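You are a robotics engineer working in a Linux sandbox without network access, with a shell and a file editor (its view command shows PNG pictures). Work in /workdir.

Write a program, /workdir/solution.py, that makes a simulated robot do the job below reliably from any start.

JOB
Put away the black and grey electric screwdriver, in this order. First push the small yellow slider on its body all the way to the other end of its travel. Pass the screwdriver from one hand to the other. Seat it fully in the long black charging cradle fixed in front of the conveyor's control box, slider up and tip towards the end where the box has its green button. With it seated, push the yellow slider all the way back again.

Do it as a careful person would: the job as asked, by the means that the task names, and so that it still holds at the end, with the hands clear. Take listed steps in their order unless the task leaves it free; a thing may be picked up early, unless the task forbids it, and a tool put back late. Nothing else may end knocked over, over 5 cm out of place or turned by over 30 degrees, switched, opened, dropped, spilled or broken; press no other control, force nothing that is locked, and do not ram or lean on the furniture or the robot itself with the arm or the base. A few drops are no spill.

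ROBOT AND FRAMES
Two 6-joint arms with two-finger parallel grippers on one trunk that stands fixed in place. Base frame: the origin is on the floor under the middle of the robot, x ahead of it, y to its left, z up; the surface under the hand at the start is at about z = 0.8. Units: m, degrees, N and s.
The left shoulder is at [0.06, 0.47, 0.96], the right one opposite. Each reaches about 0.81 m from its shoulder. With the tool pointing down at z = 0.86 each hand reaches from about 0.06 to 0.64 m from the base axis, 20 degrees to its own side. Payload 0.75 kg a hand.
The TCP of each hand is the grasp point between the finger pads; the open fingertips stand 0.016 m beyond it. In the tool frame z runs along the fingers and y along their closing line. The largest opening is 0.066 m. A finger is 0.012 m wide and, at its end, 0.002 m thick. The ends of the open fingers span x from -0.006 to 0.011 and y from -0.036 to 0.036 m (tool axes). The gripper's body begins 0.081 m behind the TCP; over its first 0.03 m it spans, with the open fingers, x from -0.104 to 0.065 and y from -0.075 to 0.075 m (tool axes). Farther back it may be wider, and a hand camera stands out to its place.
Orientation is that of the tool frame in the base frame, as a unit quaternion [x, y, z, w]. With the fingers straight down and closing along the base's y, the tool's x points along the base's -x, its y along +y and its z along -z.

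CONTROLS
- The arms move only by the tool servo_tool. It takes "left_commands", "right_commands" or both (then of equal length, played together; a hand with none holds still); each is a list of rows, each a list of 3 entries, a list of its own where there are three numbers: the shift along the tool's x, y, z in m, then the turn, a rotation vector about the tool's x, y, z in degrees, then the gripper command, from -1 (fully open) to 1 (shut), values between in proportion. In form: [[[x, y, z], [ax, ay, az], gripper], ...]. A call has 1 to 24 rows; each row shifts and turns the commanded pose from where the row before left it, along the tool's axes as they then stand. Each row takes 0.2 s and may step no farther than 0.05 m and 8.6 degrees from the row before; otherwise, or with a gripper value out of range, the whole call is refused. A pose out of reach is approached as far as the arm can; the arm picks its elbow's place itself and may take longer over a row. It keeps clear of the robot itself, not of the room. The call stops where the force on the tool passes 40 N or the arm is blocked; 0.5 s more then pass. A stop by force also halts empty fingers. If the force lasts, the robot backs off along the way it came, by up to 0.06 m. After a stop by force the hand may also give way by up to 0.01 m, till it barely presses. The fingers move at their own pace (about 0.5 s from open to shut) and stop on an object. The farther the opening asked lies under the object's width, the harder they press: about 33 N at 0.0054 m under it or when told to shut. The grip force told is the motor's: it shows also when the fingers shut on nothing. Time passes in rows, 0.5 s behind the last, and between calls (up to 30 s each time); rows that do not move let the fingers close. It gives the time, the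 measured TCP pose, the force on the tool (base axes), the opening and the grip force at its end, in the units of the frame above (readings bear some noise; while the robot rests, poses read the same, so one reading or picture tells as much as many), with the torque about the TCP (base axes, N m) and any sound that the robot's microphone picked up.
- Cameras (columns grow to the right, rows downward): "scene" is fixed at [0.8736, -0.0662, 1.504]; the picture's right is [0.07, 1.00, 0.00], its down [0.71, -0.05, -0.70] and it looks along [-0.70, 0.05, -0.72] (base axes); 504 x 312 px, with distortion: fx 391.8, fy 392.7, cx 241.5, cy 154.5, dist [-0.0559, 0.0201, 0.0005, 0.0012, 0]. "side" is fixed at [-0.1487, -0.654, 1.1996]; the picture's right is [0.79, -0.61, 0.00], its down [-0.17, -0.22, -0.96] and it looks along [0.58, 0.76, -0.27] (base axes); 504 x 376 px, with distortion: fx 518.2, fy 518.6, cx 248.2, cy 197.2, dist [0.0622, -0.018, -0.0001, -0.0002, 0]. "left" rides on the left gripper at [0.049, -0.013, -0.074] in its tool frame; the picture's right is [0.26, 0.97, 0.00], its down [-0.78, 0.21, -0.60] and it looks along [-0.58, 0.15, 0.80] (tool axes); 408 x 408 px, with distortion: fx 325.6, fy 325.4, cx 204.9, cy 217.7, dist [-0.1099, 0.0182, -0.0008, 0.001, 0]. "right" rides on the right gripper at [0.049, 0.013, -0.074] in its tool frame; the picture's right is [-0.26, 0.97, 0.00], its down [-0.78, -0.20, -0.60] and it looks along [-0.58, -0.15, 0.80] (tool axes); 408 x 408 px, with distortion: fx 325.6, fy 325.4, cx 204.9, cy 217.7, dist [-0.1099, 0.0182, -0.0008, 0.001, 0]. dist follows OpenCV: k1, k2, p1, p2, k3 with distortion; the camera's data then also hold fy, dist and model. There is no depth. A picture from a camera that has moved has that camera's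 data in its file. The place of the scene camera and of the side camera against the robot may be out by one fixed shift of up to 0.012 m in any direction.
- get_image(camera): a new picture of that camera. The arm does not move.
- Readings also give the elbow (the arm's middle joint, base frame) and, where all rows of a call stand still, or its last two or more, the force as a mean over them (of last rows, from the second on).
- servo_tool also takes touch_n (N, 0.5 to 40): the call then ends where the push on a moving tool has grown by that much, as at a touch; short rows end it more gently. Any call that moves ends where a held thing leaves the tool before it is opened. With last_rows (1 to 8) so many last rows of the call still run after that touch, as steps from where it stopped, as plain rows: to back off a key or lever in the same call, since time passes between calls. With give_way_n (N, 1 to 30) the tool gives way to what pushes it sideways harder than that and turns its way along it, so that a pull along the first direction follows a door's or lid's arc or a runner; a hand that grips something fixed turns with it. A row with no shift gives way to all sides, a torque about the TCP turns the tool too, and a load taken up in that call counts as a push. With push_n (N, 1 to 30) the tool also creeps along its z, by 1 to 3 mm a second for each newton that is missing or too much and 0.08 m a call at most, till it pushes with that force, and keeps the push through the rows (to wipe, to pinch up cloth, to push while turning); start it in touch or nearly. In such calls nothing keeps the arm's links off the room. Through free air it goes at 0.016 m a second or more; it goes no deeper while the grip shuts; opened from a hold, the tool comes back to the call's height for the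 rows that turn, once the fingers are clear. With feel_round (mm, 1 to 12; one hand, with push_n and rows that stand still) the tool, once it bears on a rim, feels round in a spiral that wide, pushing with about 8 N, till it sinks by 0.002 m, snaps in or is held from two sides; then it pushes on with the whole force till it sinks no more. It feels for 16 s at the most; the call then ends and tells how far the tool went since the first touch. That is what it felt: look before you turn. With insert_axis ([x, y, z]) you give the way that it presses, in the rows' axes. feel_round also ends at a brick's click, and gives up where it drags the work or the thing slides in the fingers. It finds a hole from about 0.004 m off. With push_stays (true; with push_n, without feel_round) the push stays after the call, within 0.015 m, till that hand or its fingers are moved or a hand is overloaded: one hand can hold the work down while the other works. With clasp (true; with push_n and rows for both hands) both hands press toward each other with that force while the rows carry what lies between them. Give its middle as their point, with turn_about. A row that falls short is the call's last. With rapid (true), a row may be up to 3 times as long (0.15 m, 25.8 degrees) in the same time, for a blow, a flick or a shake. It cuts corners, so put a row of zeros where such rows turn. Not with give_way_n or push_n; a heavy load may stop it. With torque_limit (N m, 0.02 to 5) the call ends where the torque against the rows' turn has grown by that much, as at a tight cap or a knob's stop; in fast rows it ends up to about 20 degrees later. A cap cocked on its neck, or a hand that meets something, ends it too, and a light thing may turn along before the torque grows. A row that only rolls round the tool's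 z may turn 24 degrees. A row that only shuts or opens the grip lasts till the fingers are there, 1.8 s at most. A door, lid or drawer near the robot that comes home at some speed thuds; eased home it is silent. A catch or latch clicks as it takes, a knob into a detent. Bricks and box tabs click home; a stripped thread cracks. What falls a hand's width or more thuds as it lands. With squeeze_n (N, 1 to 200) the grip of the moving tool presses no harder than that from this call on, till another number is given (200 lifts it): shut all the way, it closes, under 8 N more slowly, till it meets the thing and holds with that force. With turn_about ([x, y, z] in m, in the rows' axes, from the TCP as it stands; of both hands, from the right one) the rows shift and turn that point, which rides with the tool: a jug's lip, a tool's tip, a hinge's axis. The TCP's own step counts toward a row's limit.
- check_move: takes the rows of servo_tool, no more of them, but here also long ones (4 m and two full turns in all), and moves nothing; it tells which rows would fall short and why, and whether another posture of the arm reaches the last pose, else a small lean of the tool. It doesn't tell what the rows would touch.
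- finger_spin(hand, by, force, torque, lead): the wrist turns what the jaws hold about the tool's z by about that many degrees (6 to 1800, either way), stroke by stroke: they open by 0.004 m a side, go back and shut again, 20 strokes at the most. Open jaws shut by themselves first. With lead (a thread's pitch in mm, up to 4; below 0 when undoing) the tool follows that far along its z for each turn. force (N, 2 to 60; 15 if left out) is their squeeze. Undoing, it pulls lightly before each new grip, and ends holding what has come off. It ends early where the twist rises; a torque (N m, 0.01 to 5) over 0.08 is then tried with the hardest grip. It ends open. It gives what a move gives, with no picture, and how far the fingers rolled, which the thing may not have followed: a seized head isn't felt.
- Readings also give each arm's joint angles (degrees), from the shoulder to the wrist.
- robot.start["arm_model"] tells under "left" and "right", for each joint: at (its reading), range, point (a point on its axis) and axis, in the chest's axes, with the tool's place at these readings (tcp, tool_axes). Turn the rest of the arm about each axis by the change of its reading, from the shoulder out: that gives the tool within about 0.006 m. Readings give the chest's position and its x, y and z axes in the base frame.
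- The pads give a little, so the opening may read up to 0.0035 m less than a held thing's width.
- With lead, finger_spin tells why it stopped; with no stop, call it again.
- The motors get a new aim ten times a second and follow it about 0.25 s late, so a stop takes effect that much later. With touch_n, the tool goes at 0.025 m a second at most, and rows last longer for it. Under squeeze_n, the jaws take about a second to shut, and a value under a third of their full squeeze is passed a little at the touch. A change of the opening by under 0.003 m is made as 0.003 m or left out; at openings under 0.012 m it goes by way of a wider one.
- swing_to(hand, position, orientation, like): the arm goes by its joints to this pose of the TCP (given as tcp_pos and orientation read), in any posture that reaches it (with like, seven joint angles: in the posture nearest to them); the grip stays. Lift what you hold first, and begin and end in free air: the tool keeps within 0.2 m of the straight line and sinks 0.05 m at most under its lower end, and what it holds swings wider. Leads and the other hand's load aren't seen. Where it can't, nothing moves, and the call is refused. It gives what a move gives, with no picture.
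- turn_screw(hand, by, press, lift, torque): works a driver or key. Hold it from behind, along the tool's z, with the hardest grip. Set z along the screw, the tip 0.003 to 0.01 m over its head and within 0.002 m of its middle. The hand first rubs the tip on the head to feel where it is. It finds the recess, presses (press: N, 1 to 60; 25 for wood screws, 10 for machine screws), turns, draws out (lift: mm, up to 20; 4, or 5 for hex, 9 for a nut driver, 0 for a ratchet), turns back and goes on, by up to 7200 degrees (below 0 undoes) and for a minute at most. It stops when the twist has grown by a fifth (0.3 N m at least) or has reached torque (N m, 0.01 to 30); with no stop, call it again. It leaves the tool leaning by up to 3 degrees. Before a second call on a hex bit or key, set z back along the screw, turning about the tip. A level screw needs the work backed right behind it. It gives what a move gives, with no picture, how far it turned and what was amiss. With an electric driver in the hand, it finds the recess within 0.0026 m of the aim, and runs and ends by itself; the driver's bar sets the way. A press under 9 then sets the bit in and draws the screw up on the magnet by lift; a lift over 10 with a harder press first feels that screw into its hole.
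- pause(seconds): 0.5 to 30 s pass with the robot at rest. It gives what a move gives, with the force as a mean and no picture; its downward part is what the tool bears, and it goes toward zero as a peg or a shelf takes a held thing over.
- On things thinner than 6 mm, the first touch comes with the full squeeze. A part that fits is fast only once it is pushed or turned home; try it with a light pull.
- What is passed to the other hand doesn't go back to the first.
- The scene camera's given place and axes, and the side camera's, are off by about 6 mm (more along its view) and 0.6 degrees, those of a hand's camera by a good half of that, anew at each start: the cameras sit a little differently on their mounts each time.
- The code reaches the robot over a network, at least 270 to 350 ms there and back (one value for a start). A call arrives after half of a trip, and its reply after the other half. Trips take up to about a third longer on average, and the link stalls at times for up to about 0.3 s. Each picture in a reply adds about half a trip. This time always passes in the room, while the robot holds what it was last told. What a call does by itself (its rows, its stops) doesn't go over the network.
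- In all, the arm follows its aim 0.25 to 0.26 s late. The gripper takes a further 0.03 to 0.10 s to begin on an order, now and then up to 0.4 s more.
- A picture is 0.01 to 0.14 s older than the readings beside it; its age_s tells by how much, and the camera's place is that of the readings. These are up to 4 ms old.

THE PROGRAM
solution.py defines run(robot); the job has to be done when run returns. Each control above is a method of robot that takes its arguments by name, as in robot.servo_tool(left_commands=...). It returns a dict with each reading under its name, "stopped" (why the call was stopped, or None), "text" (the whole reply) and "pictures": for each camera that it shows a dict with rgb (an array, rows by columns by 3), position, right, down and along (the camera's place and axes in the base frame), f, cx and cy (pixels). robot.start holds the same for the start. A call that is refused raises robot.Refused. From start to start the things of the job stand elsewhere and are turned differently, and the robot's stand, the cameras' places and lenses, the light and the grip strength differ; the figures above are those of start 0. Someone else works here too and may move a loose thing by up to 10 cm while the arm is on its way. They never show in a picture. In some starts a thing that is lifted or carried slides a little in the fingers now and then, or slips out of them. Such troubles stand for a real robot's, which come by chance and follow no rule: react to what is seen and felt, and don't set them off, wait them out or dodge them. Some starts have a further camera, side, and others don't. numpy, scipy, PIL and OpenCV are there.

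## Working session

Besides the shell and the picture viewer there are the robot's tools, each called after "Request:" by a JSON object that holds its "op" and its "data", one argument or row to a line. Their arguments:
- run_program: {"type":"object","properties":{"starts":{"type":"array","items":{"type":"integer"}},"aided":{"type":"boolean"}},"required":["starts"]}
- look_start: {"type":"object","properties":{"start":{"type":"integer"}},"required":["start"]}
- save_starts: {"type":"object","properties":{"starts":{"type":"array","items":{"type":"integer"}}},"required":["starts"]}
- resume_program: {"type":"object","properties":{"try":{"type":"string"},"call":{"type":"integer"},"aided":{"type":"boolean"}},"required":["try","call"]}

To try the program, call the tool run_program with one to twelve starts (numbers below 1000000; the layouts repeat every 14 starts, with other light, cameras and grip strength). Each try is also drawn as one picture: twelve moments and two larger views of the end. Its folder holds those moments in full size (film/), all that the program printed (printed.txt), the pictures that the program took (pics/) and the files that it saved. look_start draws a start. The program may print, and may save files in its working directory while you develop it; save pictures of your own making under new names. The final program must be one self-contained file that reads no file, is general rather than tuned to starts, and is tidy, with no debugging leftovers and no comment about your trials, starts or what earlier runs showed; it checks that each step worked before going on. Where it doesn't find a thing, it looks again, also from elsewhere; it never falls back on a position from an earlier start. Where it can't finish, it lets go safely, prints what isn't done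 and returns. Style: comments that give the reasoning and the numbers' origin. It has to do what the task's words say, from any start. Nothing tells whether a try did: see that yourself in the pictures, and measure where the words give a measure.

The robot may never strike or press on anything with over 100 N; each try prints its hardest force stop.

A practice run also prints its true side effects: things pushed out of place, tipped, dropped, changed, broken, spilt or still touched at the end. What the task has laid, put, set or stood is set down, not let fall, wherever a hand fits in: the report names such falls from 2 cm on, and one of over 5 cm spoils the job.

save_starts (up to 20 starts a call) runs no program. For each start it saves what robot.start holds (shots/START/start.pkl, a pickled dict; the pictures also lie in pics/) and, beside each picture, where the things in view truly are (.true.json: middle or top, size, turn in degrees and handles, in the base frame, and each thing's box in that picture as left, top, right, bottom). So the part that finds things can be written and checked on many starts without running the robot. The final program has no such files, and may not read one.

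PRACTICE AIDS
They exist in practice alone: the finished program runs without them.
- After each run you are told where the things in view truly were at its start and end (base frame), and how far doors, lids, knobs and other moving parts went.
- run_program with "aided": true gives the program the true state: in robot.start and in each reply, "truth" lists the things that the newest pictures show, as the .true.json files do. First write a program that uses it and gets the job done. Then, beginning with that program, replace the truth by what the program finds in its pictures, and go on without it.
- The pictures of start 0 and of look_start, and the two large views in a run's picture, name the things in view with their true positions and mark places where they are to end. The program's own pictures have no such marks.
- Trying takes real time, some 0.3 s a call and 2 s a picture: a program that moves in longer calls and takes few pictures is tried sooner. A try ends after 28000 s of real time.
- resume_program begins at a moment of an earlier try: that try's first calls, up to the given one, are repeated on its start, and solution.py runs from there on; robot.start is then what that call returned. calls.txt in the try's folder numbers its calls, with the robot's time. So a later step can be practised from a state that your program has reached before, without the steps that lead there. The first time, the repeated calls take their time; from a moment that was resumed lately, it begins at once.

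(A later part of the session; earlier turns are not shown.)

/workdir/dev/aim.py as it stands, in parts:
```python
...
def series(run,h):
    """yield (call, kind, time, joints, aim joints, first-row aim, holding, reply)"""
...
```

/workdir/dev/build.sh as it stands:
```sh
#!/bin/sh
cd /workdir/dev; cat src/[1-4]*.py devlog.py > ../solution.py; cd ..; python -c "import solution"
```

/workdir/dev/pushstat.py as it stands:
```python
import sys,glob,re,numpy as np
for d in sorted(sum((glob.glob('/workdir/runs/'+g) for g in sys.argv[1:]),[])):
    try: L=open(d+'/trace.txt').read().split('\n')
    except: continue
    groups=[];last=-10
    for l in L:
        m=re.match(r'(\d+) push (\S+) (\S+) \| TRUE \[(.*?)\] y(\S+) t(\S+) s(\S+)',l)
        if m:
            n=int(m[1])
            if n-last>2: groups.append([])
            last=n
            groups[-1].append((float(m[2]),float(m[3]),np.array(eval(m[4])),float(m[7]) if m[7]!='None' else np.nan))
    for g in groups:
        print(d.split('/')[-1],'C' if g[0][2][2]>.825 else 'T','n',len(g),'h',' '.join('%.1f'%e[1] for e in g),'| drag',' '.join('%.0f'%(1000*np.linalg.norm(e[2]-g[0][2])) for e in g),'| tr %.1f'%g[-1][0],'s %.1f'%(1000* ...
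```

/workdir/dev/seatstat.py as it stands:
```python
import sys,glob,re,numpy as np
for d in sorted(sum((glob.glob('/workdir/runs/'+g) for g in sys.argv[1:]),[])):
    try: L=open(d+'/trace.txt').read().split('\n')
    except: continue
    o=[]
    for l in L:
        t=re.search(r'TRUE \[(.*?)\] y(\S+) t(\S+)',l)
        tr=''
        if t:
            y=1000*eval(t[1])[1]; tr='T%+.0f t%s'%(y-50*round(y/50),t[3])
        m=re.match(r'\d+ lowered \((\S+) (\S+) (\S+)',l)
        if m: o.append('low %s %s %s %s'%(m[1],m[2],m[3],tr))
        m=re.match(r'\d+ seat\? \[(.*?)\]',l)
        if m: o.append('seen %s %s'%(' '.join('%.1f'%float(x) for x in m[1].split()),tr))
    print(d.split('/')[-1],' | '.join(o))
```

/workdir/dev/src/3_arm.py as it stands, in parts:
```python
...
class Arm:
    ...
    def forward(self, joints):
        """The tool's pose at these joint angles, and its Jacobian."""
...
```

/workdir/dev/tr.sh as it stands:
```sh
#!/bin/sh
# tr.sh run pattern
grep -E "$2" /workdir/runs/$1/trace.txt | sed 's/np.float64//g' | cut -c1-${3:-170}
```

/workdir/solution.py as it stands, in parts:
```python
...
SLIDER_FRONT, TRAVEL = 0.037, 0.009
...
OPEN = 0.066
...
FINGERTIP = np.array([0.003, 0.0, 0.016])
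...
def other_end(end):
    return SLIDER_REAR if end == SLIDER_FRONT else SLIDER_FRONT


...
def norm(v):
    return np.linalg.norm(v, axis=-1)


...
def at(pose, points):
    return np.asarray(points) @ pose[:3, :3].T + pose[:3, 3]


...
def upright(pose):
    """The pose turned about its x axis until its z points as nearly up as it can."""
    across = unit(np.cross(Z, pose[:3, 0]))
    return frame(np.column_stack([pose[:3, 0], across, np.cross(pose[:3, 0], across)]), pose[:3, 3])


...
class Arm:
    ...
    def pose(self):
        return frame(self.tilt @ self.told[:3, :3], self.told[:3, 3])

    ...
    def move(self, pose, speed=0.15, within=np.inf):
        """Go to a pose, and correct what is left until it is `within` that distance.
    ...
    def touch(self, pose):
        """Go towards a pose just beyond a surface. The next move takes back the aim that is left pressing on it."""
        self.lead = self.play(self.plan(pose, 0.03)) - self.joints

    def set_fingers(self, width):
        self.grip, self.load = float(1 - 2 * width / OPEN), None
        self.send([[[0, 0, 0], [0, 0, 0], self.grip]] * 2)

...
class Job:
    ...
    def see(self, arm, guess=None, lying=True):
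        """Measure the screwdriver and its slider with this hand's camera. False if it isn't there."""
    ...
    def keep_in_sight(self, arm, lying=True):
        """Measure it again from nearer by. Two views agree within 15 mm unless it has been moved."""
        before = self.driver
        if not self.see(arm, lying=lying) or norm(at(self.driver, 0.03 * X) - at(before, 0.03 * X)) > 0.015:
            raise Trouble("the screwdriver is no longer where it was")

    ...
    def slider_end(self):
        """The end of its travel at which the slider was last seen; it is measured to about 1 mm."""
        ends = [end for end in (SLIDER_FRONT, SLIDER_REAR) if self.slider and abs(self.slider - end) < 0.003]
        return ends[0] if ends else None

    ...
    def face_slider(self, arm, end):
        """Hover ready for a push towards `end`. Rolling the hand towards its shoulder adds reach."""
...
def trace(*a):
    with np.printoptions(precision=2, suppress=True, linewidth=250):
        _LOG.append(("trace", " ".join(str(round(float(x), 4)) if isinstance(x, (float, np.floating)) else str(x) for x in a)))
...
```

```bash
cd /workdir/dev; python pushstat.py '015_*'; python seatstat.py '015_*'; ./tr.sh 015_start24 'push|SOUND'; ./tr.sh 015_start26 'push|SOUND'
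```

```text
015_start16 T n 2 h 10.5 10.2 | drag 0 1 | tr 14.8 s 8.2
015_start16 C n 5 h 7.0 7.0 7.3 7.4 7.4 | drag 0 0 0 0 0 | tr 18.4 s -0.0
015_start19 T n 6 h 10.3 10.6 10.5 7.8 7.0 7.3 | drag 0 0 0 0 0 0 | tr 22.3 s 0.0
015_start19 T n 6 h 5.6 6.0 6.1 3.4 2.2 1.9 | drag 0 0 0 0 0 0 | tr 21.3 s 0.0
015_start19 T n 6 h 5.6 5.7 5.9 2.3 2.6 1.9 | drag 0 0 0 0 0 0 | tr 20.7 s 0.0
015_start19 T n 3 h 5.7 5.8 5.8 | drag 0 0 0 | tr 17.9 s 9.0
015_start19 C n 7 h 8.6 8.9 8.6 6.1 5.9 3.6 3.9 | drag 0 0 0 0 0 0 0 | tr 24.2 s 9.0
015_start19 C n 5 h 8.7 8.7 8.8 8.7 8.4 | drag 0 0 1 0 0 | tr 18.3 s -0.0
015_start24 T n 2 h 11.5 11.9 | drag 0 0 | tr 11.3 s 0.4
015_start24 T n 3 h 9.6 9.9 9.9 | drag 0 0 0 | tr 14.9 s 9.0
015_start24 C n 3 h 7.2 7.7 7.9 | drag 0 0 0 | tr 14.8 s 0.3
015_start26 T n 2 h 11.5 11.6 | drag 0 0 | tr 11.2 s 0.2
015_start26 T n 2 h 10.5 10.8 | drag 0 0 | tr 14.9 s 8.3
015_start26 C n 5 h 5.6 5.8 5.9 5.9 6.1 | drag 0 1 1 1 2 | tr 17.0 s 0.1
015_start27 T n 4 h 10.3 10.3 10.3 10.4 | drag 0 1 0 0 | tr 17.5 s 9.0
015_start27 C n 6 h 5.9 6.3 6.2 5.9 6.0 6.3 | drag 0 0 0 0 1 1 | tr 19.7 s 0.0
015_start16 low 1.4 0.3 -0.5 T+0 t2 | seen 1.5 -1.5 -4.9 T+0 t1 | seen 1.9 -1.1 -5.7 T+1 t0
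015_start19 low 1.3 -2.0 -0.3 T+0 t1 | seen 0.6 -0.3 -4.6 T+0 t0 | seen 0.3 0.1 -3.5 T+0 t0
015_start24 low 1.1 -0.9 -0.1 T+0 t1 | seen 0.8 -1.3 -4.3 T+0 t0 | seen 0.8 -1.2 -5.0 T+0 t0
015_start26 low 0.6 -1.2 -0.2 T-3 t1 | seen -1.5 -1.9 -4.2 T-2 t1 | seen -1.4 -2.0 -4.4 T-2 t0
015_start27 low 1.3 -0.6 -0.3 T-2 t3 | seen -1.2 -2.0 -4.5 T-2 t2 | seen -0.9 -1.7 -4.8 T-2 t1
31 push 8.3602 11.4562 | TRUE [0.339, -0.053, 0.819] y-82.0 t1 s0.002
32 SOUND heard: click
32 push 11.3012 11.8997 | TRUE [0.339, -0.053, 0.819] y-82.0 t0 s0.0004
43 push 8.7103 9.6443 | TRUE [0.339, -0.053, 0.819] y-82.0 t0 s0.0028
44 push 11.5912 9.9217 | TRUE [0.339, -0.053, 0.819] y-82.0 t1 s0.0057
45 SOUND heard: click
45 push 14.9275 9.9296 | TRUE [0.339, -0.053, 0.819] y-82.0 t1 s0.009
92 push 7.81 7.2354 | TRUE [0.518, -0.1, 0.831] y-90.0 t0 s0.0073
93 push 10.7387 7.7021 | TRUE [0.518, -0.1, 0.831] y-90.0 t0 s0.0046
94 SOUND heard: click
94 push 14.843 7.8658 | TRUE [0.518, -0.1, 0.831] y-90.0 t0 s0.0003
35 push 8.8848 11.466 | TRUE [0.368, 0.028, 0.819] y-102.0 t2 s0.0019
36 SOUND heard: click
36 push 11.2334 11.5557 | TRUE [0.368, 0.028, 0.819] y-102.0 t0 s0.0002
46 push 9.4114 10.5145 | TRUE [0.368, 0.028, 0.819] y-102.0 t2 s0.003
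47 SOUND heard: click
47 push 14.879 10.7778 | TRUE [0.368, 0.028, 0.819] y-102.0 t0 s0.0083
94 push 6.3077 5.637 | TRUE [0.519, -0.052, 0.831] y-90.0 t1 s0.0083
95 push 6.4554 5.8126 | TRUE [0.518, -0.052, 0.831] y-90.0 t1 s0.0085
96 push 8.9712 5.9212 | TRUE [0.518, -0.052, 0.831] y-90.0 t1 s0.0076
97 push 11.989 5.9369 | TRUE [0.518, -0.052, 0.831] y-90.0 t0 s0.0049
98 SOUND heard: click
98 push 17.0214 6.1068 | TRUE [0.517, -0.052, 0.832] y-90.0 t3 s0.0001
```

```bash
cd /workdir/dev; cat aim.py; cat lib.py | head -30
```

```text
from lib import *
import sys
class R: pass
def series(run,h):
    """yield (call, kind, time, joints, aim joints, first-row aim, holding, reply)"""
    st,log=pickle.load(open(f'../runs/{run}/log.pkl','rb'));log=[e for e in log if e[0]!='trace']
    r=R();r.start=st;a=Arm(r,h);aim=a.told.copy();q=a.joints;t=0;hold=False
    for i,(n,k,rep) in enumerate(log,1):
        if n=='get_image':
            if k['camera']==h:
                d=rep['pictures'][h];q=a.solve(frame(square([d["right"],d["down"],d["along"]]),d["position"])@inv(a.told_mount),q)
                yield i,'look',t,q,a.solve(aim,q),hold,a,None
            continue
        rows=k.get(h+'_commands',[])
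        for row in rows: aim=aim@nudge(np.r_[row[0],np.radians(row[1])])
        told=tcp(rep,h);q=a.solve(told,np.array(rep[h+'_joint angles'])[JOINTS]);t=rep['time'];hold=.026<rep[h+'_width']<.046
        yield i,('STOP' if rep['stopped'] else 'move%d'%len(rows) if rows else 'other'),t,q,a.solve(aim,q),hold,a,rep
        if rep['stopped'] and rows: aim=told
if __name__=='__main__':
    last=None
    for i,kind,t,q,aim,hold,a,rep in series(sys.argv[1],sys.argv[2]):
        if int(sys.argv[3])<=i<=int(sys.argv[4]): print(i,kind,t,'H' if hold else '-','q',q[1:3],'went',(q-last)[:3],'aim-q',(aim-q)[[0,1,2,4]],'z %.4f'%a.forward(q)[0][2,3])
        last=q
import glob,pickle,json
from common import mosaic,load,scatter
for _f in sorted(glob.glob('/workdir/dev/src/[0-9]*.py')): exec(compile(open(_f).read(),_f,'exec'))
np.set_printoptions(precision=2,suppress=True,linewidth=170)
def drawfit(pic,fit,txt=''):
    im=np.ascontiguousarray(pic.data['rgb']).copy()
    im[cv2.morphologyEx(pic.free,cv2.MORPH_GRADIENT,np.ones((2,2)))>0]=(0,200,255)
    if fit is not None and hasattr(fit,'found'):
        for e,x in zip(fit.found,fit.miss): cv2.circle(im,tuple(np.round(e).astype(int)),1,(0,255,0) if abs(x)<1 else (255,0,0),-1)
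    cv2.putText(im,txt,(3,im.shape[0]-6),0,.5,(255,0,255),2);return im
def tcp(r,h): return frame(Rotation.from_quat(r[h+'_orientation']).as_matrix(),r[h+'_tcp_pos'])
```

```bash
cd /workdir/dev; cat > kp.py <<'EOF'
from aim import *
for run in ['015_start19','015_start24','015_start16','013_start11']:
  for h in ('left','right'):
    L=[];T=[]
    for i,kind,t,q,aim,hold,a,rep in series(run,h):
        if rep and kind.startswith('move') and not hold:
            J=a.forward(q)[1];L.append(aim-q);T.append(-J.T@np.r_[rep[h+'_wrist_force'],rep[h+'_torque']])
    L=np.radians(np.array(L));T=np.array(T)
    print(run,h,[('%.0f %.2f r%.2f'%(*np.polyfit(L[:,j],T[:,j],1),np.corrcoef(L[:,j],T[:,j])[0,1])) for j in range(6)])
EOF
python kp.py
```

```text
015_start19 left ['91 0.03 r0.59', '62 -0.16 r0.45', '368 -1.91 r0.65', '10 -0.07 r0.30', '-70 -1.03 r-0.14', '0 0.00 r0.04']
015_start19 right ['-63 0.03 r-0.12', '78 0.43 r0.54', '232 -2.00 r0.52', '4 0.08 r0.08', '-35 -0.74 r-0.06', '-1 -0.01 r-0.10']
015_start24 left ['16 -0.07 r0.08', '99 0.55 r0.75', '304 -0.49 r0.60', '8 -0.07 r0.19', '22 0.21 r0.05', '-3 0.01 r-0.38']
015_start24 right ['145 -0.19 r0.27', '98 -0.04 r0.67', '305 -3.40 r0.68', '3 0.14 r0.08', '-12 -0.81 r-0.03', '-3 -0.02 r-0.41']
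015_start16 left ['67 0.24 r0.53', '75 0.94 r0.69', '268 0.59 r0.76', '-11 -0.17 r-0.19', '91 0.53 r0.28', '1 -0.01 r0.12']
015_start16 right ['14 0.03 r0.08', '92 -0.79 r0.69', '305 0.37 r0.71', '1 0.13 r0.01', '-58 -1.00 r-0.16', '-0 -0.01 r-0.03']
013_start11 left ['18 -0.06 r0.14', '18 0.55 r0.12', '318 -1.29 r0.63', '1 -0.03 r0.09', '77 0.54 r0.43', '-1 -0.01 r-0.17']
013_start11 right ['1 0.12 r0.00', '112 1.43 r0.64', '386 -0.69 r0.69', '-14 -0.21 r-0.19', '-57 -0.63 r-0.14', '0 0.01 r0.03']
```

```bash
cd /workdir/dev; cat > exp2.txt <<'EOF'

def one_push(self, arm, end, method):
    fingers = partial(self.poke, end, self.face_slider(arm, end))
    def progress():
        way = np.sign(end - other_end(end)) * upright(self.driver)[:3, 0]
        return np.array([way, Z]) @ (at(arm.pose, FINGERTIP) - at(fingers(0, 0), FINGERTIP))
    def tr():
        T = {t["name"]: t for t in arm.reply.get("truth", [])}
        return np.array(T["electric screwdriver"]["centre"])
    arm.move(fingers(-0.007, 0.022), 0.08)
    self.keep_in_sight(arm)
    arm.set_fingers(0)
    p0 = tr(); hs = []; fmax = 0
    if method == "top":
        start = 0.004
        soft = norm((arm.pose[:3, 3] - arm.shoulder)[:2]) ** 2 / 300
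        arm.move(fingers(start, 0.015), 0.04, within=0.002)
        arm.touch(fingers(start, 0.003))
        travel, height = progress()
        for k in range(12):
            hs.append(height)
            arm.move(fingers(travel + 0.003, height - soft * (5 if k == 0 else 2 if k < 4 else 0)), 0.02)
            fmax = max(fmax, norm(np.array(arm.reply[arm.name + "_wrist_force"])))
            travel, height = progress()
            if ("click" in arm.reply["text"] and travel > start + 0.007) or travel > start + TRAVEL + 0.006:
                break
        arm.move(fingers(travel, 0.03), 0.05, within=0.008)
    else:
        arm.move(fingers(-0.007, 0.009), 0.04)
        arm.touch(fingers(-0.007, 0))
        travel, body = progress()
        for k in range(12):
            hs.append(progress()[1])
            goal = max(travel, -0.005) + 0.003
            arm.move(fingers(goal, body + np.clip(0.003 - 0.33 * (goal + 0.001), 0, 0.003)), 0.02)
            fmax = max(fmax, norm(np.array(arm.reply[arm.name + "_wrist_force"])))
            travel = progress()[0]
            if "click" in arm.reply["text"] or travel > TRAVEL + 0.004:
                break
        arm.move(fingers(travel - 0.008, 0.03), 0.05, within=0.008)
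    arm.set_fingers(OPEN)
    ok = self.see(arm) and self.slider_end() == end
    trace("EXP", arm.name[0], method, "fw" if end == SLIDER_FRONT else "bk", fingers.args[1][0], "OK" if ok else "--", "d%.0f" % (1000 * norm(tr() - p0)), "F%.0f" % fmax, " ".join("%.1f" % (1000 * h) for h in hs))
_ps = Job.push_slider
def push_slider(self, arm, end):
    if not getattr(arm, "tested", False):
        arm.tested = True
        for method in ["top"] * 4 + ["edge"] * 4:
            one_push(self, arm, other_end(self.slider_end()), method)
    _ps(self, arm, end)
Job.push_slider = push_slider
EOF
./build.sh; cat exp2.txt >> ../solution.py
```

```text
(no output)
```

Request:
{"op": "run_program", "data": {
  "starts": [24,16,19,26,17],
  "aided": true
}}

```text
start 24: the program ran to its end; ended at 864 s after 472 calls; force stops 0; side effects: none; picture: runs/016_start24/film.png
truly, at the start (base frame, m): screwdriver direction slider middle [0.334, -0.016, 0.841], slid to 0.0 (shut 0.0, open 0.009); electric screwdriver middle [0.339, -0.053, 0.819], turned -82.0 degrees; charging cradle top [0.517, -0.1, 0.812], turned -90.0 degrees; screwdriver bit middle [0.321, 0.07, 0.819], turned to -0.0 degrees (shut 0.0, open 360.0); screwdriver chuck middle [0.325, 0.045, 0.819], slid to -0.0 (shut 0.0, open 0.003); belt direction switch middle [0.588, -0.197, 0.87], turned to 45.0 degrees (shut -45.0, open 45.0); red stop button middle [0.588, -0.145, 0.866], slid to -0.0 (shut 0.0, open 0.004); belt speed dial middle [0.588, -0.252, 0.87], turned to 0.0 degrees (shut -135.0, open 135.0); green start button middle [0.588, -0.098, 0.866], slid to -0.0 (shut 0.0, open 0.004); emergency stop button middle [0.615, -0.313, 0.884], slid to 0.0 (shut 0.0, open 0.006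); main switch middle [0.642, -0.24, 0.87], turned to 90.0 degrees (shut 0.0, open 90.0); pan head screw middle [0.504, 0.031, 0.807], turned 137.0 degrees; pan head screw middle [0.515, 0.029, 0.807], turned 19.0 degrees; pan head screw middle [0.533, 0.021, 0.807], turned 168.0 degrees; steel screw dish middle [0.518, 0.035, 0.809], turned -90.0 degrees; pan head screw middle [0.508, 0.043, 0.807], turned -62.0 degrees
truly, at the end (base frame, m): screwdriver direction slider middle [0.518, -0.062, 0.853], slid to 0.0 (shut 0.0, open 0.009); electric screwdriver middle [0.518, -0.099, 0.831], turned -90.0 degrees; charging cradle top [0.517, -0.1, 0.812], turned -90.0 degrees; belt speed dial middle [0.588, -0.252, 0.87], turned to 0.0 degrees (shut -135.0, open 135.0); emergency stop button middle [0.615, -0.313, 0.884], slid to 0.0 (shut 0.0, open 0.006); contact block slider middle [0.536, -0.56, 0.845], slid to 0.045 (shut 0.0, open 0.045); lid middle [0.628, -0.46, 0.943], turned -90.0 degrees; belt direction switch middle [0.588, -0.197, 0.87], turned to 45.0 degrees (shut -45.0, open 45.0); detergent bottle middle [0.628, -0.46, 0.874], turned -90.0 degrees; red stop button middle [0.588, -0.145, 0.866], slid to -0.0 (shut 0.0, open 0.004); main switch middle [0.642, -0.24, 0.87], turned to 90.0 degrees (shut 0.0, open 90.0); black test lead middle [0.539, -0.644, 0.866]; green start button middle [0.588, -0.098, 0.866], slid to -0.0 (shut 0.0, open 0.004); pan head screw middle [0.516, 0.055, 0.807], turned 9.0 degrees; yellow code scanner middle [0.535, 0.66, 0.813], turned -90.0 degrees; scan button middle [0.535, 0.672, 0.826], slid to -0.0 (shut 0.0, open 0.002)
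truly, parts that move: screwdriver direction slider slides from 0 (shut) to 9 (open) mm: 0 at the start, 0 to 9 on the way, 0 at the end; screwdriver bit turns from 0 (shut) to 360 (open) degrees: -0 at the start, -0 to -0 on the way, 0 at the end; screwdriver chuck slides from 0 (shut) to 3 (open) mm: -0 at the start, -0 to -0 on the way, -0 at the end; belt direction switch turns from -45 (shut) to 45 (open) degrees: 45 at the start, 45 to 45 on the way, 45 at the end; red stop button slides from 0 (shut) to 4 (open) mm: -0 at the start, -0 to -0 on the way, -0 at the end; belt speed dial turns from -135 (shut) to 135 (open) degrees: 0 at the start, 0 to 0 on the way, 0 at the end; green start button slides from 0 (shut) to 4 (open) mm: -0 at the start, -0 to -0 on the way, -0 at the end; emergency stop button slides from 0 (shut) to 6 (open) mm: 0 at the start, 0 to 0 on the way, 0 at the end
Starting over from where things are: the screwdriver does not lie in its seat
Starting over from where things are: the slider did not go over
Done.

start 16: the program ran to its end; ended at 617 s after 325 calls; force stops 0; side effects: none; picture: runs/016_start16/film.png
truly, at the start (base frame, m): screwdriver direction slider middle [0.351, 0.341, 0.841], slid to 0.0 (shut 0.0, open 0.009); electric screwdriver middle [0.362, 0.305, 0.819], turned -73.0 degrees; charging cradle top [0.517, -0.1, 0.812], turned -90.0 degrees; screwdriver chuck middle [0.334, 0.4, 0.819], slid to -0.0 (shut 0.0, open 0.003); screwdriver bit middle [0.327, 0.425, 0.819], turned to -0.0 degrees (shut 0.0, open 360.0); green start button middle [0.588, -0.098, 0.866], slid to -0.0 (shut 0.0, open 0.004); red stop button middle [0.588, -0.145, 0.866], slid to -0.0 (shut 0.0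, open 0.004); pan head screw middle [0.591, 0.18, 0.807], turned 137.0 degrees; pan head screw middle [0.595, 0.192, 0.807], turned -62.0 degrees; belt direction switch middle [0.588, -0.197, 0.87], turned to 45.0 degrees (shut -45.0, open 45.0); steel screw dish middle [0.605, 0.184, 0.809], turned -90.0 degrees; pan head screw middle [0.605, 0.191, 0.807], turned 155.0 degrees; pan head screw middle [0.615, 0.18, 0.807], turned 142.0 degrees; pan head screw middle [0.603, 0.204, 0.807], turned 9.0 degrees; pan head screw middle [0.616, 0.192, 0.807], turned -68.0 degrees; belt speed dial middle [0.588, -0.252, 0.87], turned to 0.0 degrees (shut -135.0, open 135.0)
truly, at the end (base frame, m): screwdriver direction slider middle [0.518, -0.063, 0.853], slid to 0.0 (shut 0.0, open 0.009); electric screwdriver middle [0.517, -0.1, 0.831], turned -91.0 degrees; charging cradle top [0.517, -0.1, 0.812], turned -90.0 degrees; belt speed dial middle [0.588, -0.252, 0.87], turned to 0.0 degrees (shut -135.0, open 135.0); emergency stop button middle [0.615, -0.313, 0.884], slid to 0.0 (shut 0.0, open 0.006); contact block slider middle [0.536, -0.56, 0.845], slid to 0.045 (shut 0.0, open 0.045); lid middle [0.628, -0.46, 0.943], turned -90.0 degrees; belt direction switch middle [0.588, -0.197, 0.87], turned to 45.0 degrees (shut -45.0, open 45.0); detergent bottle middle [0.628, -0.46, 0.874], turned -90.0 degrees; red stop button middle [0.588, -0.145, 0.866], slid to -0.0 (shut 0.0, open 0.004); main switch middle [0.642, -0.24, 0.87], turned to 90.0 degrees (shut 0.0, open 90.0); pan head screw middle [0.595, 0.192, 0.807], turned -62.0 degrees; pan head screw middle [0.603, 0.204, 0.807], turned 9.0 degrees; black test lead middle [0.539, -0.644, 0.866]; pan head screw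 middle [0.605, 0.191, 0.807], turned 155.0 degrees; steel screw dish middle [0.605, 0.184, 0.809], turned -90.0 degrees
truly, parts that move: screwdriver direction slider slides from 0 (shut) to 9 (open) mm: 0 at the start, 0 to 9 on the way, 0 at the end; screwdriver chuck slides from 0 (shut) to 3 (open) mm: -0 at the start, -0 to -0 on the way, -0 at the end; screwdriver bit turns from 0 (shut) to 360 (open) degrees: -0 at the start, -0 to -0 on the way, 0 at the end; green start button slides from 0 (shut) to 4 (open) mm: -0 at the start, -0 to -0 on the way, -0 at the end; red stop button slides from 0 (shut) to 4 (open) mm: -0 at the start, -0 to -0 on the way, -0 at the end; belt direction switch turns from -45 (shut) to 45 (open) degrees: 45 at the start, 45 to 45 on the way, 45 at the end; belt speed dial turns from -135 (shut) to 135 (open) degrees: 0 at the start, 0 to 0 on the way, 0 at the end; scan button slides from 0 (shut) to 2 (open) mm: -0 at the start, -0 to -0 on the way, -0 at the end
Done.

start 19: the program ran to its end; ended at 605 s after 328 calls; force stops 0; side effects: none; picture: runs/016_start19/film.png
truly, at the start (base frame, m): screwdriver direction slider middle [0.306, -0.078, 0.841], slid to 0.0 (shut 0.0, open 0.009); electric screwdriver middle [0.317, -0.114, 0.819], turned -72.0 degrees; charging cradle top [0.567, -0.15, 0.812], turned -90.0 degrees; screwdriver bit middle [0.279, 0.005, 0.819], turned to -0.0 degrees (shut 0.0, open 360.0); screwdriver chuck middle [0.287, -0.019, 0.819], slid to -0.0 (shut 0.0, open 0.003); pan head screw middle [0.528, -0.019, 0.807], turned 137.0 degrees; pan head screw middle [0.531, -0.007, 0.807], turned -62.0 degrees; pan head screw middle [0.54, 0.006, 0.807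], turned 9.0 degrees; pan head screw middle [0.542, -0.008, 0.807], turned 155.0 degrees; pan head screw middle [0.539, -0.021, 0.807], turned 19.0 degrees; steel screw dish middle [0.542, -0.015, 0.809], turned -90.0 degrees; pan head screw middle [0.553, -0.007, 0.807], turned -68.0 degrees; pan head screw middle [0.556, 0.003, 0.807], turned 61.0 degrees; pan head screw middle [0.552, -0.019, 0.807], turned 142.0 degrees; pan head screw middle [0.557, -0.029, 0.807], turned 168.0 degrees; pan head screw middle [0.563, -0.02, 0.807], turned 111.0 degrees
truly, at the end (base frame, m): screwdriver direction slider middle [0.567, -0.115, 0.853], slid to 0.0 (shut 0.0, open 0.009); electric screwdriver middle [0.567, -0.152, 0.831], turned -90.0 degrees; charging cradle top [0.567, -0.15, 0.812], turned -90.0 degrees; belt speed dial middle [0.638, -0.302, 0.87], turned to 0.0 degrees (shut -135.0, open 135.0); belt direction switch middle [0.638, -0.247, 0.87], turned to 45.0 degrees (shut -45.0, open 45.0); emergency stop button middle [0.665, -0.363, 0.884], slid to 0.0 (shut 0.0, open 0.006); red stop button middle [0.638, -0.195, 0.866], slid to -0.0 (shut 0.0, open 0.004); contact block slider middle [0.586, -0.61, 0.845], slid to 0.045 (shut 0.0, open 0.045); main switch middle [0.692, -0.29, 0.87], turned to 90.0 degrees (shut 0.0, open 90.0); green start button middle [0.638, -0.148, 0.866], slid to -0.0 (shut 0.0, open 0.004); detergent bottle middle [0.678, -0.51, 0.874], turned -90.0 degrees; yellow code scanner middle [0.585, 0.61, 0.813], turned -90.0 degrees; scan button middle [0.585, 0.622, 0.826], slid to -0.0 (shut 0.0, open 0.002); screwdriver chuck middle [0.567, -0.053, 0.831], slid to -0.0 (shut 0.0, open 0.003)
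truly, parts that move: screwdriver direction slider slides from 0 (shut) to 9 (open) mm: 0 at the start, 0 to 9 on the way, 0 at the end; screwdriver bit turns from 0 (shut) to 360 (open) degrees: -0 at the start, -0 to -0 on the way, -0 at the end; screwdriver chuck slides from 0 (shut) to 3 (open) mm: -0 at the start, -0 to -0 on the way, -0 at the end; belt speed dial turns from -135 (shut) to 135 (open) degrees: 0 at the start, 0 to 0 on the way, 0 at the end; emergency stop button slides from 0 (shut) to 6 (open) mm: 0 at the start, 0 to 0 on the way, 0 at the end; belt direction switch turns from -45 (shut) to 45 (open) degrees: 45 at the start, 45 to 45 on the way, 45 at the end; red stop button slides from 0 (shut) to 4 (open) mm: -0 at the start, -0 to -0 on the way, -0 at the end; main switch turns from 0 (shut) to 90 (open) degrees: 90 at the start, 90 to 90 on the way, 90 at the end
Done.

start 26: the program ran to its end; ended at 620 s after 341 calls; force stops 0; side effects: none; picture: runs/016_start26/film.png
truly, at the start (base frame, m): screwdriver direction slider middle [0.375, 0.064, 0.841], slid to 0.0 (shut 0.0, open 0.009); electric screwdriver middle [0.368, 0.028, 0.819], turned -102.0 degrees; charging cradle top [0.517, -0.05, 0.812], turned -90.0 degrees; screwdriver chuck middle [0.389, 0.125, 0.819], slid to -0.0 (shut 0.0, open 0.003); screwdriver bit middle [0.394, 0.15, 0.819], turned to 0.0 degrees (shut 0.0, open 360.0); pan head screw middle [0.494, 0.081, 0.807], turned 137.0 degrees; pan head screw middle [0.498, 0.093, 0.807], turned -62.0 degrees; pan head screw middle [0.506, 0.105, 0.807], turned 9.0 degrees; pan head screw middle [0.508, 0.092, 0.807], turned 155.0 degrees; pan head screw middle [0.505, 0.079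, 0.807], turned 19.0 degrees; steel screw dish middle [0.508, 0.085, 0.809], turned -90.0 degrees; pan head screw middle [0.518, 0.081, 0.807], turned 142.0 degrees; pan head screw middle [0.523, 0.071, 0.807], turned 168.0 degrees; pan head screw middle [0.529, 0.08, 0.807], turned 111.0 degrees; green start button middle [0.588, -0.048, 0.866], slid to -0.0 (shut 0.0, open 0.004); red stop button middle [0.588, -0.095, 0.866], slid to -0.0 (shut 0.0, open 0.004)
truly, at the end (base frame, m): screwdriver direction slider middle [0.517, -0.013, 0.853], slid to 0.0 (shut 0.0, open 0.009); electric screwdriver middle [0.517, -0.05, 0.831], turned -90.0 degrees; charging cradle top [0.517, -0.05, 0.812], turned -90.0 degrees; contact block slider middle [0.536, -0.51, 0.845], slid to 0.045 (shut 0.0, open 0.045); lid middle [0.628, -0.41, 0.943], turned -90.0 degrees; emergency stop button middle [0.615, -0.263, 0.884], slid to 0.0 (shut 0.0, open 0.006); belt speed dial middle [0.588, -0.202, 0.87], turned to 0.0 degrees (shut -135.0, open 135.0); detergent bottle middle [0.628, -0.41, 0.874], turned -90.0 degrees; black test lead middle [0.539, -0.594, 0.866]; belt direction switch middle [0.588, -0.147, 0.87], turned to 45.0 degrees (shut -45.0, open 45.0); screwdriver bit middle [0.517, 0.075, 0.831], turned to -0.0 degrees (shut 0.0, open 360.0); steel screw dish middle [0.508, 0.085, 0.809], turned -90.0 degrees; test supply switch middle [0.48, -0.695, 0.884], turned to -45.0 degrees (shut -45.0, open 45.0); main switch middle [0.642, -0.19, 0.87], turned to 90.0 degrees (shut 0.0, open 90.0); red stop button middle [0.588, -0.095, 0.866], slid to -0.0 (shut 0.0, open 0.004); screwdriver chuck middle [0.517, 0.049, 0.831], slid to -0.0 (shut 0.0, open 0.003)
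truly, parts that move: screwdriver direction slider slides from 0 (shut) to 9 (open) mm: 0 at the start, 0 to 9 on the way, 0 at the end; screwdriver chuck slides from 0 (shut) to 3 (open) mm: -0 at the start, -0 to -0 on the way, -0 at the end; screwdriver bit turns from 0 (shut) to 360 (open) degrees: 0 at the start, 0 to 0 on the way, -0 at the end; green start button slides from 0 (shut) to 4 (open) mm: -0 at the start, -0 to -0 on the way, -0 at the end; red stop button slides from 0 (shut) to 4 (open) mm: -0 at the start, -0 to -0 on the way, -0 at the end; belt direction switch turns from -45 (shut) to 45 (open) degrees: 45 at the start, 45 to 45 on the way, 45 at the end; belt speed dial turns from -135 (shut) to 135 (open) degrees: 0 at the start, 0 to 0 on the way, 0 at the end; emergency stop button slides from 0 (shut) to 6 (open) mm: 0 at the start, 0 to 0 on the way, 0 at the end
Done.

start 17: the program ran to its end; ended at 1713 s after 973 calls; force stops 0; side effects: none; picture: runs/016_start17/film.png
truly, at the start (base frame, m): screwdriver direction slider middle [0.326, 0.14, 0.841], slid to 0.0 (shut 0.0, open 0.009); electric screwdriver middle [0.354, 0.117, 0.819], turned -39.0 degrees; charging cradle top [0.517, -0.1, 0.812], turned -90.0 degrees; screwdriver chuck middle [0.277, 0.179, 0.819], slid to -0.0 (shut 0.0, open 0.003); screwdriver bit middle [0.257, 0.195, 0.819], turned to 0.0 degrees (shut 0.0, open 360.0); green start button middle [0.588, -0.098, 0.866], slid to -0.0 (shut 0.0, open 0.004); red stop button middle [0.588, -0.145, 0.866], slid to -0.0 (shut 0.0, open 0.004); belt direction switch middle [0.588, -0.197, 0.87], turned to 45.0 degrees (shut -45.0, open 45.0); belt speed dial middle [0.588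, -0.252, 0.87], turned to 0.0 degrees (shut -135.0, open 135.0); steel screw dish middle [0.605, 0.193, 0.809], turned -90.0 degrees; main switch middle [0.642, -0.24, 0.87], turned to 90.0 degrees (shut 0.0, open 90.0)
truly, at the end (base frame, m): screwdriver direction slider middle [0.518, -0.062, 0.853], slid to 0.0001 (shut 0.0, open 0.009); electric screwdriver middle [0.518, -0.099, 0.831], turned -90.0 degrees; charging cradle top [0.517, -0.1, 0.812], turned -90.0 degrees; belt speed dial middle [0.588, -0.252, 0.87], turned to 0.0 degrees (shut -135.0, open 135.0); emergency stop button middle [0.615, -0.313, 0.884], slid to 0.0 (shut 0.0, open 0.006); contact block slider middle [0.536, -0.56, 0.845], slid to 0.045 (shut 0.0, open 0.045); lid middle [0.628, -0.46, 0.943], turned -90.0 degrees; belt direction switch middle [0.588, -0.197, 0.87], turned to 45.0 degrees (shut -45.0, open 45.0); detergent bottle middle [0.628, -0.46, 0.874], turned -90.0 degrees; red stop button middle [0.588, -0.145, 0.866], slid to -0.0 (shut 0.0, open 0.004); main switch middle [0.642, -0.24, 0.87], turned to 90.0 degrees (shut 0.0, open 90.0); black test lead middle [0.539, -0.644, 0.866]; steel screw dish middle [0.605, 0.193, 0.809], turned -90.0 degrees; green start button middle [0.588, -0.098, 0.866], slid to -0.0 (shut 0.0, open 0.004); yellow code scanner middle [0.535, 0.66, 0.813], turned -90.0 degrees; scan button middle [0.535, 0.672, 0.826], slid to -0.0 (shut 0.0, open 0.002)
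truly, parts that move: screwdriver direction slider slides from 0 (shut) to 9 (open) mm: 0 at the start, 0 to 9 on the way, 0.1 at the end; screwdriver chuck slides from 0 (shut) to 3 (open) mm: -0 at the start, -0 to -0 on the way, -0 at the end; screwdriver bit turns from 0 (shut) to 360 (open) degrees: 0 at the start, 0 to 0 on the way, -0 at the end; green start button slides from 0 (shut) to 4 (open) mm: -0 at the start, -0 to -0 on the way, -0 at the end; red stop button slides from 0 (shut) to 4 (open) mm: -0 at the start, -0 to -0 on the way, -0 at the end; belt direction switch turns from -45 (shut) to 45 (open) degrees: 45 at the start, 45 to 45 on the way, 45 at the end; belt speed dial turns from -135 (shut) to 135 (open) degrees: 0 at the start, 0 to 0 on the way, 0 at the end; main switch turns from 0 (shut) to 90 (open) degrees: 90 at the start, 90 to 90 on the way, 90 at the end
Starting over from where things are: the screwdriver does not lie in its seat
Starting over from where things are: the slider did not go over
Starting over from where things are: the slider did not go over
Starting over from where things are: the slider did not go over
Starting over from where things are: the slider did not go over
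Starting over from where things are: the slider did not go over
Starting over from where things are: the slider did not go over
Done.
```

```bash
cd /workdir/dev; for s in 24 16 19 26 17; do echo $s; ./tr.sh 016_start$s 'EXP' | cut -d' ' -f3-; done
```

```text
24
l top bk 20 OK d0 F18 10.6 10.4 10.6
l top fw -10 OK d1 F22 2.7 2.3 2.0 2.0
l top bk 20 OK d0 F16 9.9
l top fw -10 OK d1 F23 2.3 2.5 2.1 2.3 2.2
l edge bk 20 OK d1 F17 4.4 7.8 6.6 5.2
l edge fw -10 -- d0 F24 0.9 4.0 3.2 3.1 2.0 2.0
l edge fw -10 OK d1 F27 3.9 10.6 9.1 7.5 7.3 7.4 7.3 7.0
l edge bk 20 OK d1 F19 4.1 7.9 5.9 5.9
r top fw 30 OK d0 F23 7.1 7.4
r top bk -20 OK d0 F26 9.4 9.4 9.6 9.6
r top fw 30 OK d0 F25 7.6 7.5 7.1
r top bk -20 OK d0 F25 9.5 9.4 9.6 9.8
r edge fw 30 OK d7 F28 2.3 6.0 5.2 4.0 3.7 2.4 2.6
r edge bk -20 OK d1 F30 4.0 7.0 7.3 7.5 7.5
r edge fw 30 OK d1 F27 2.4 7.2 4.6 4.8 2.6
r edge bk -20 OK d0 F29 4.2 6.8 7.4 7.7
16
l top bk 20 OK d0 F14 10.6 10.8
l top fw 20 OK d0 F19 6.8 6.6 6.7
l top bk 20 OK d0 F12 10.4
l top fw 20 -- d0 F16 6.8 6.8 6.9 7.7 4.2 3.1
l edge fw 20 OK d7 F17 1.3 4.9 4.3 2.6 2.1 1.5
l edge bk 20 OK d0 F14 1.4 3.8 3.4 3.3
l edge fw 20 OK d3 F17 2.0 5.8 4.9 4.1 1.9
l edge bk 20 OK d2 F13 5.4 8.2 8.0 6.8 6.1
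r top fw 30 OK d1 F23 7.7 7.3 7.2
r top bk -20 OK d1 F24 9.3 9.1 9.9 9.9 9.2 9.4
r top fw 30 OK d0 F25 7.8 8.2
r top bk -20 OK d0 F17 9.5 9.6 9.7 9.7
r edge fw 30 OK d0 F27 2.6 3.2 8.9 7.6 7.8
r edge bk -20 OK d0 F28 4.0 7.7 8.3 8.0 7.7
r edge fw 30 OK d0 F25 2.4 5.9 4.8 4.4
r edge bk -20 OK d1 F29 4.6 9.5 7.9 7.6 7.7
19
l top bk 20 OK d8 F25 10.3 4.8 4.7 4.8
l top fw -20 OK d1 F17 1.2 -0.2 -0.5 -0.3 -0.6
l top bk 20 OK d0 F24 6.0 6.6
l top fw -20 OK d0 F24 6.7 6.7 6.1 6.8 6.2
l edge bk 20 OK d3 F22 4.1 5.8 6.6 5.5 4.2
l edge fw -20 -- d0 F25 0.0 3.6 2.6 1.7 -0.2 0.0 -1.7
l edge fw -20 OK d2 F28 2.3 9.8 5.5 5.5 5.7 5.6
l edge bk 20 OK d2 F24 1.1 3.9 3.8 2.6 0.9
r top fw 30 OK d0 F28 8.1 8.5
r top bk -20 OK d0 F25 10.0 9.9 9.8 9.6
r top fw 30 OK d0 F28 8.5
r top bk -20 OK d0 F25 9.6 9.5 9.9
r edge fw 30 OK d0 F27 2.8 7.0 7.7 7.6
r edge bk -20 OK d0 F29 4.7 10.8 8.8 7.4 7.8 8.0
r edge fw 30 OK d0 F30 2.3 4.8 4.8 3.4 3.6
r edge bk -20 OK d2 F29 4.3 8.4 7.9 8.0 7.4 6.9 6.4
26
l top bk 20 OK d1 F13 11.1 11.4
l top fw 5 OK d1 F21 7.5 7.5 7.3
l top bk 20 OK d0 F18 10.7
l top fw 5 OK d0 F21 7.3 7.3 7.4 7.4 7.3
l edge bk 20 OK d3 F17 5.4 7.0 8.2 8.5 6.0 5.3
l edge fw 5 OK d3 F26 2.5 6.9 5.6 5.6 5.5
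l edge bk 20 OK d1 F16 5.3 8.1 8.7 6.4 5.8
l edge fw 5 OK d2 F25 1.8 6.7 5.7 4.9 3.9
r top fw 30 OK d0 F21 6.6 7.0 6.4 6.8
r top bk -20 OK d0 F24 8.9 8.7 8.9 9.3 9.4 9.2 9.1 9.3 9.1
r top fw 30 OK d0 F24 7.5 7.9 8.0 7.9
r top bk -20 OK d0 F25 9.2 9.2 9.0
r edge fw 30 OK d0 F26 0.6 2.6 3.5 0.8 1.7
r edge bk -20 OK d1 F29 3.3 6.6 6.6
r edge fw 30 OK d5 F26 1.3 1.4 1.7 4.7 3.5 1.8
r edge bk -20 OK d3 F28 3.7 10.0 7.2 7.3 7.5 7.0
17
l top bk 20 OK d1 F15 8.5 8.5
l top fw 20 OK d1 F20 8.5 8.9 8.6 8.6
l top bk 20 OK d1 F12 7.9
l top fw 20 OK d0 F23 8.4 8.4 8.8
l edge bk 20 OK d0 F13 2.5 6.0 4.6
l edge fw 20 OK d1 F23 3.3 9.0 4.0 6.7 5.2
l edge bk 20 OK d3 F13 2.7 6.6 3.6 4.4
l edge fw 20 OK d6 F22 3.1 7.3 6.2 5.8 5.3 3.2
r top fw 30 OK d0 F22 7.7 7.9 7.8
r top bk -20 OK d0 F23 9.6 10.4 10.2 10.5 9.9
r top fw 30 OK d0 F21 7.5 7.6
r top bk -20 OK d0 F23 9.3 9.2 9.9 9.6 9.6
r edge fw 30 OK d7 F24 2.0 5.2 5.1 3.5 3.4 2.0
r edge bk -20 OK d1 F26 3.6 7.7 7.7 7.5 7.3
r edge fw 30 OK d5 F24 2.0 3.9 4.3 4.1 3.8 1.9
r edge bk -20 -- d0 F26 5.6 9.5 9.8 8.4 7.0 3.6 6.1
```

```bash
cd /workdir/dev; ./tr.sh 016_start17 'push|SOUND|TROUBLE|seat\?' 150 | tail -n +40 | head -60
```

```text
409 push 11.9536 10.8913 | TRUE [0.518, -0.101, 0.831] y-90.0 t0 s0.0001
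420 push 6.0977 9.359 | TRUE [0.518, -0.101, 0.831] y-90.0 t0 s-0.0
421 push 6.6519 10.151 | TRUE [0.518, -0.101, 0.831] y-90.0 t0 s0.0001
422 push 11.4643 10.1537 | TRUE [0.518, -0.101, 0.831] y-90.0 t0 s0.0001
423 push 14.5185 9.3161 | TRUE [0.518, -0.101, 0.831] y-90.0 t0 s0.0001
424 push 17.7554 9.2184 | TRUE [0.518, -0.101, 0.831] y-90.0 t0 s0.0001
425 push 21.3034 10.0286 | TRUE [0.518, -0.101, 0.831] y-90.0 t0 s0.0001
436 push 5.6875 9.247 | TRUE [0.518, -0.101, 0.831] y-90.0 t0 s-0.0
437 push 7.6541 9.854 | TRUE [0.518, -0.101, 0.831] y-90.0 t0 s0.0001
438 push 12.6599 9.3809 | TRUE [0.518, -0.101, 0.831] y-90.0 t0 s0.0001
439 push 15.2382 8.9939 | TRUE [0.518, -0.101, 0.831] y-90.0 t0 s0.0001
440 push 17.9982 9.4249 | TRUE [0.518, -0.101, 0.831] y-90.0 t0 s0.0001
441 push 22.9254 9.1951 | TRUE [0.518, -0.101, 0.831] y-90.0 t0 s0.0001
444 TROUBLE the slider did not go over | TRUE [0.518, -0.101, 0.831] y-90.0 t0 s0.0001
446 seat? [-0.37 -1.24 -4.05] (-0.4 -1.3 -3.8 h0.1 s-0.4 r-1.7) | TRUE [0.518, -0.101, 0.831] y-90.0 t0 s0.0001
454 push 6.3645 9.466 | TRUE [0.518, -0.101, 0.831] y-90.0 t0 s-0.0
455 push 7.3554 10.0742 | TRUE [0.518, -0.101, 0.831] y-90.0 t0 s0.0001
456 push 11.6842 9.9555 | TRUE [0.518, -0.101, 0.831] y-90.0 t0 s0.0001
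457 push 15.1253 8.5171 | TRUE [0.518, -0.101, 0.831] y-90.0 t0 s0.0001
458 push 18.132 9.479 | TRUE [0.518, -0.101, 0.831] y-90.0 t0 s0.0001
459 push 22.5213 9.2273 | TRUE [0.518, -0.101, 0.831] y-90.0 t0 s0.0001
470 push 4.953 9.1962 | TRUE [0.518, -0.101, 0.831] y-90.0 t0 s-0.0
471 push 6.3367 9.602 | TRUE [0.518, -0.101, 0.831] y-90.0 t1 s0.0012
472 SOUND heard: click
472 push 9.7924 10.2326 | TRUE [0.518, -0.101, 0.831] y-90.0 t0 s0.0001
485 push 6.5955 9.3026 | TRUE [0.518, -0.101, 0.831] y-90.0 t0 s-0.0
486 push 7.4766 9.9193 | TRUE [0.518, -0.101, 0.831] y-90.0 t0 s0.0002
487 push 12.7143 9.8392 | TRUE [0.518, -0.101, 0.831] y-90.0 t0 s0.0
488 push 16.0247 7.1579 | TRUE [0.518, -0.101, 0.831] y-90.0 t0 s0.0
489 push 19.1821 7.5928 | TRUE [0.518, -0.101, 0.831] y-90.0 t0 s0.0
490 push 22.7432 6.975 | TRUE [0.518, -0.101, 0.831] y-90.0 t0 s0.0
501 push 5.6818 9.3431 | TRUE [0.518, -0.101, 0.831] y-90.0 t0 s-0.0
502 push 7.7003 9.8684 | TRUE [0.518, -0.101, 0.831] y-90.0 t0 s0.0001
503 push 12.4299 9.8097 | TRUE [0.518, -0.101, 0.831] y-90.0 t0 s0.0001
504 push 15.1035 9.1179 | TRUE [0.518, -0.101, 0.831] y-90.0 t0 s0.0
505 push 19.3794 8.133 | TRUE [0.518, -0.101, 0.831] y-90.0 t0 s0.0
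506 push 21.4264 7.533 | TRUE [0.518, -0.101, 0.831] y-90.0 t0 s0.0
518 push 4.9387 9.3652 | TRUE [0.518, -0.101, 0.831] y-90.0 t0 s-0.0
519 push 5.3835 9.6537 | TRUE [0.518, -0.101, 0.831] y-90.0 t0 s0.0004
520 push 10.1023 10.0611 | TRUE [0.518, -0.101, 0.831] y-90.0 t0 s0.0001
521 push 13.308 9.5811 | TRUE [0.518, -0.101, 0.831] y-90.0 t0 s0.0001
522 push 16.8657 9.6372 | TRUE [0.518, -0.101, 0.831] y-90.0 t0 s0.0001
523 push 20.4101 9.3554 | TRUE [0.518, -0.101, 0.831] y-90.0 t0 s0.0001
526 TROUBLE the slider did not go over | TRUE [0.518, -0.101, 0.831] y-90.0 t0 s0.0001
528 seat? [-0.28 -1.23 -3.98] (-0.3 -1.3 -3.5 h0.1 s-0.8 r-1.5) | TRUE [0.518, -0.101, 0.831] y-90.0 t0 s0.0001
537 push 6.0704 9.7521 | TRUE [0.518, -0.101, 0.831] y-90.0 t0 s-0.0
538 push 9.9015 10.0923 | TRUE [0.518, -0.101, 0.831] y-90.0 t0 s0.0001
539 push 13.1312 9.7681 | TRUE [0.518, -0.101, 0.831] y-90.0 t0 s0.0
540 push 15.337 7.8844 | TRUE [0.518, -0.101, 0.831] y-90.0 t0 s0.0
541 push 18.3595 8.397 | TRUE [0.518, -0.101, 0.831] y-90.0 t0 s0.0
542 push 21.9912 8.0691 | TRUE [0.518, -0.101, 0.831] y-90.0 t0 s0.0
556 push 4.3637 9.5785 | TRUE [0.518, -0.101, 0.831] y-90.0 t0 s-0.0
557 push 5.482 10.0469 | TRUE [0.518, -0.101, 0.831] y-90.0 t0 s0.0001
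558 push 9.7715 9.9324 | TRUE [0.518, -0.101, 0.831] y-90.0 t0 s0.0001
559 push 11.6451 10.2405 | TRUE [0.518, -0.101, 0.831] y-90.0 t0 s0.0002
560 push 16.8217 9.5849 | TRUE [0.518, -0.101, 0.831] y-90.0 t0 s0.0
561 push 18.3354 8.2393 | TRUE [0.518, -0.101, 0.831] y-90.0 t0 s0.0
562 push 21.6783 8.3393 | TRUE [0.518, -0.101, 0.831] y-90.0 t0 s0.0
573 push 5.1675 9.5496 | TRUE [0.518, -0.101, 0.831] y-90.0 t0 s-0.0
574 push 8.2627 10.302 | TRUE [0.518, -0.101, 0.831] y-90.0 t0 s0.0001
```

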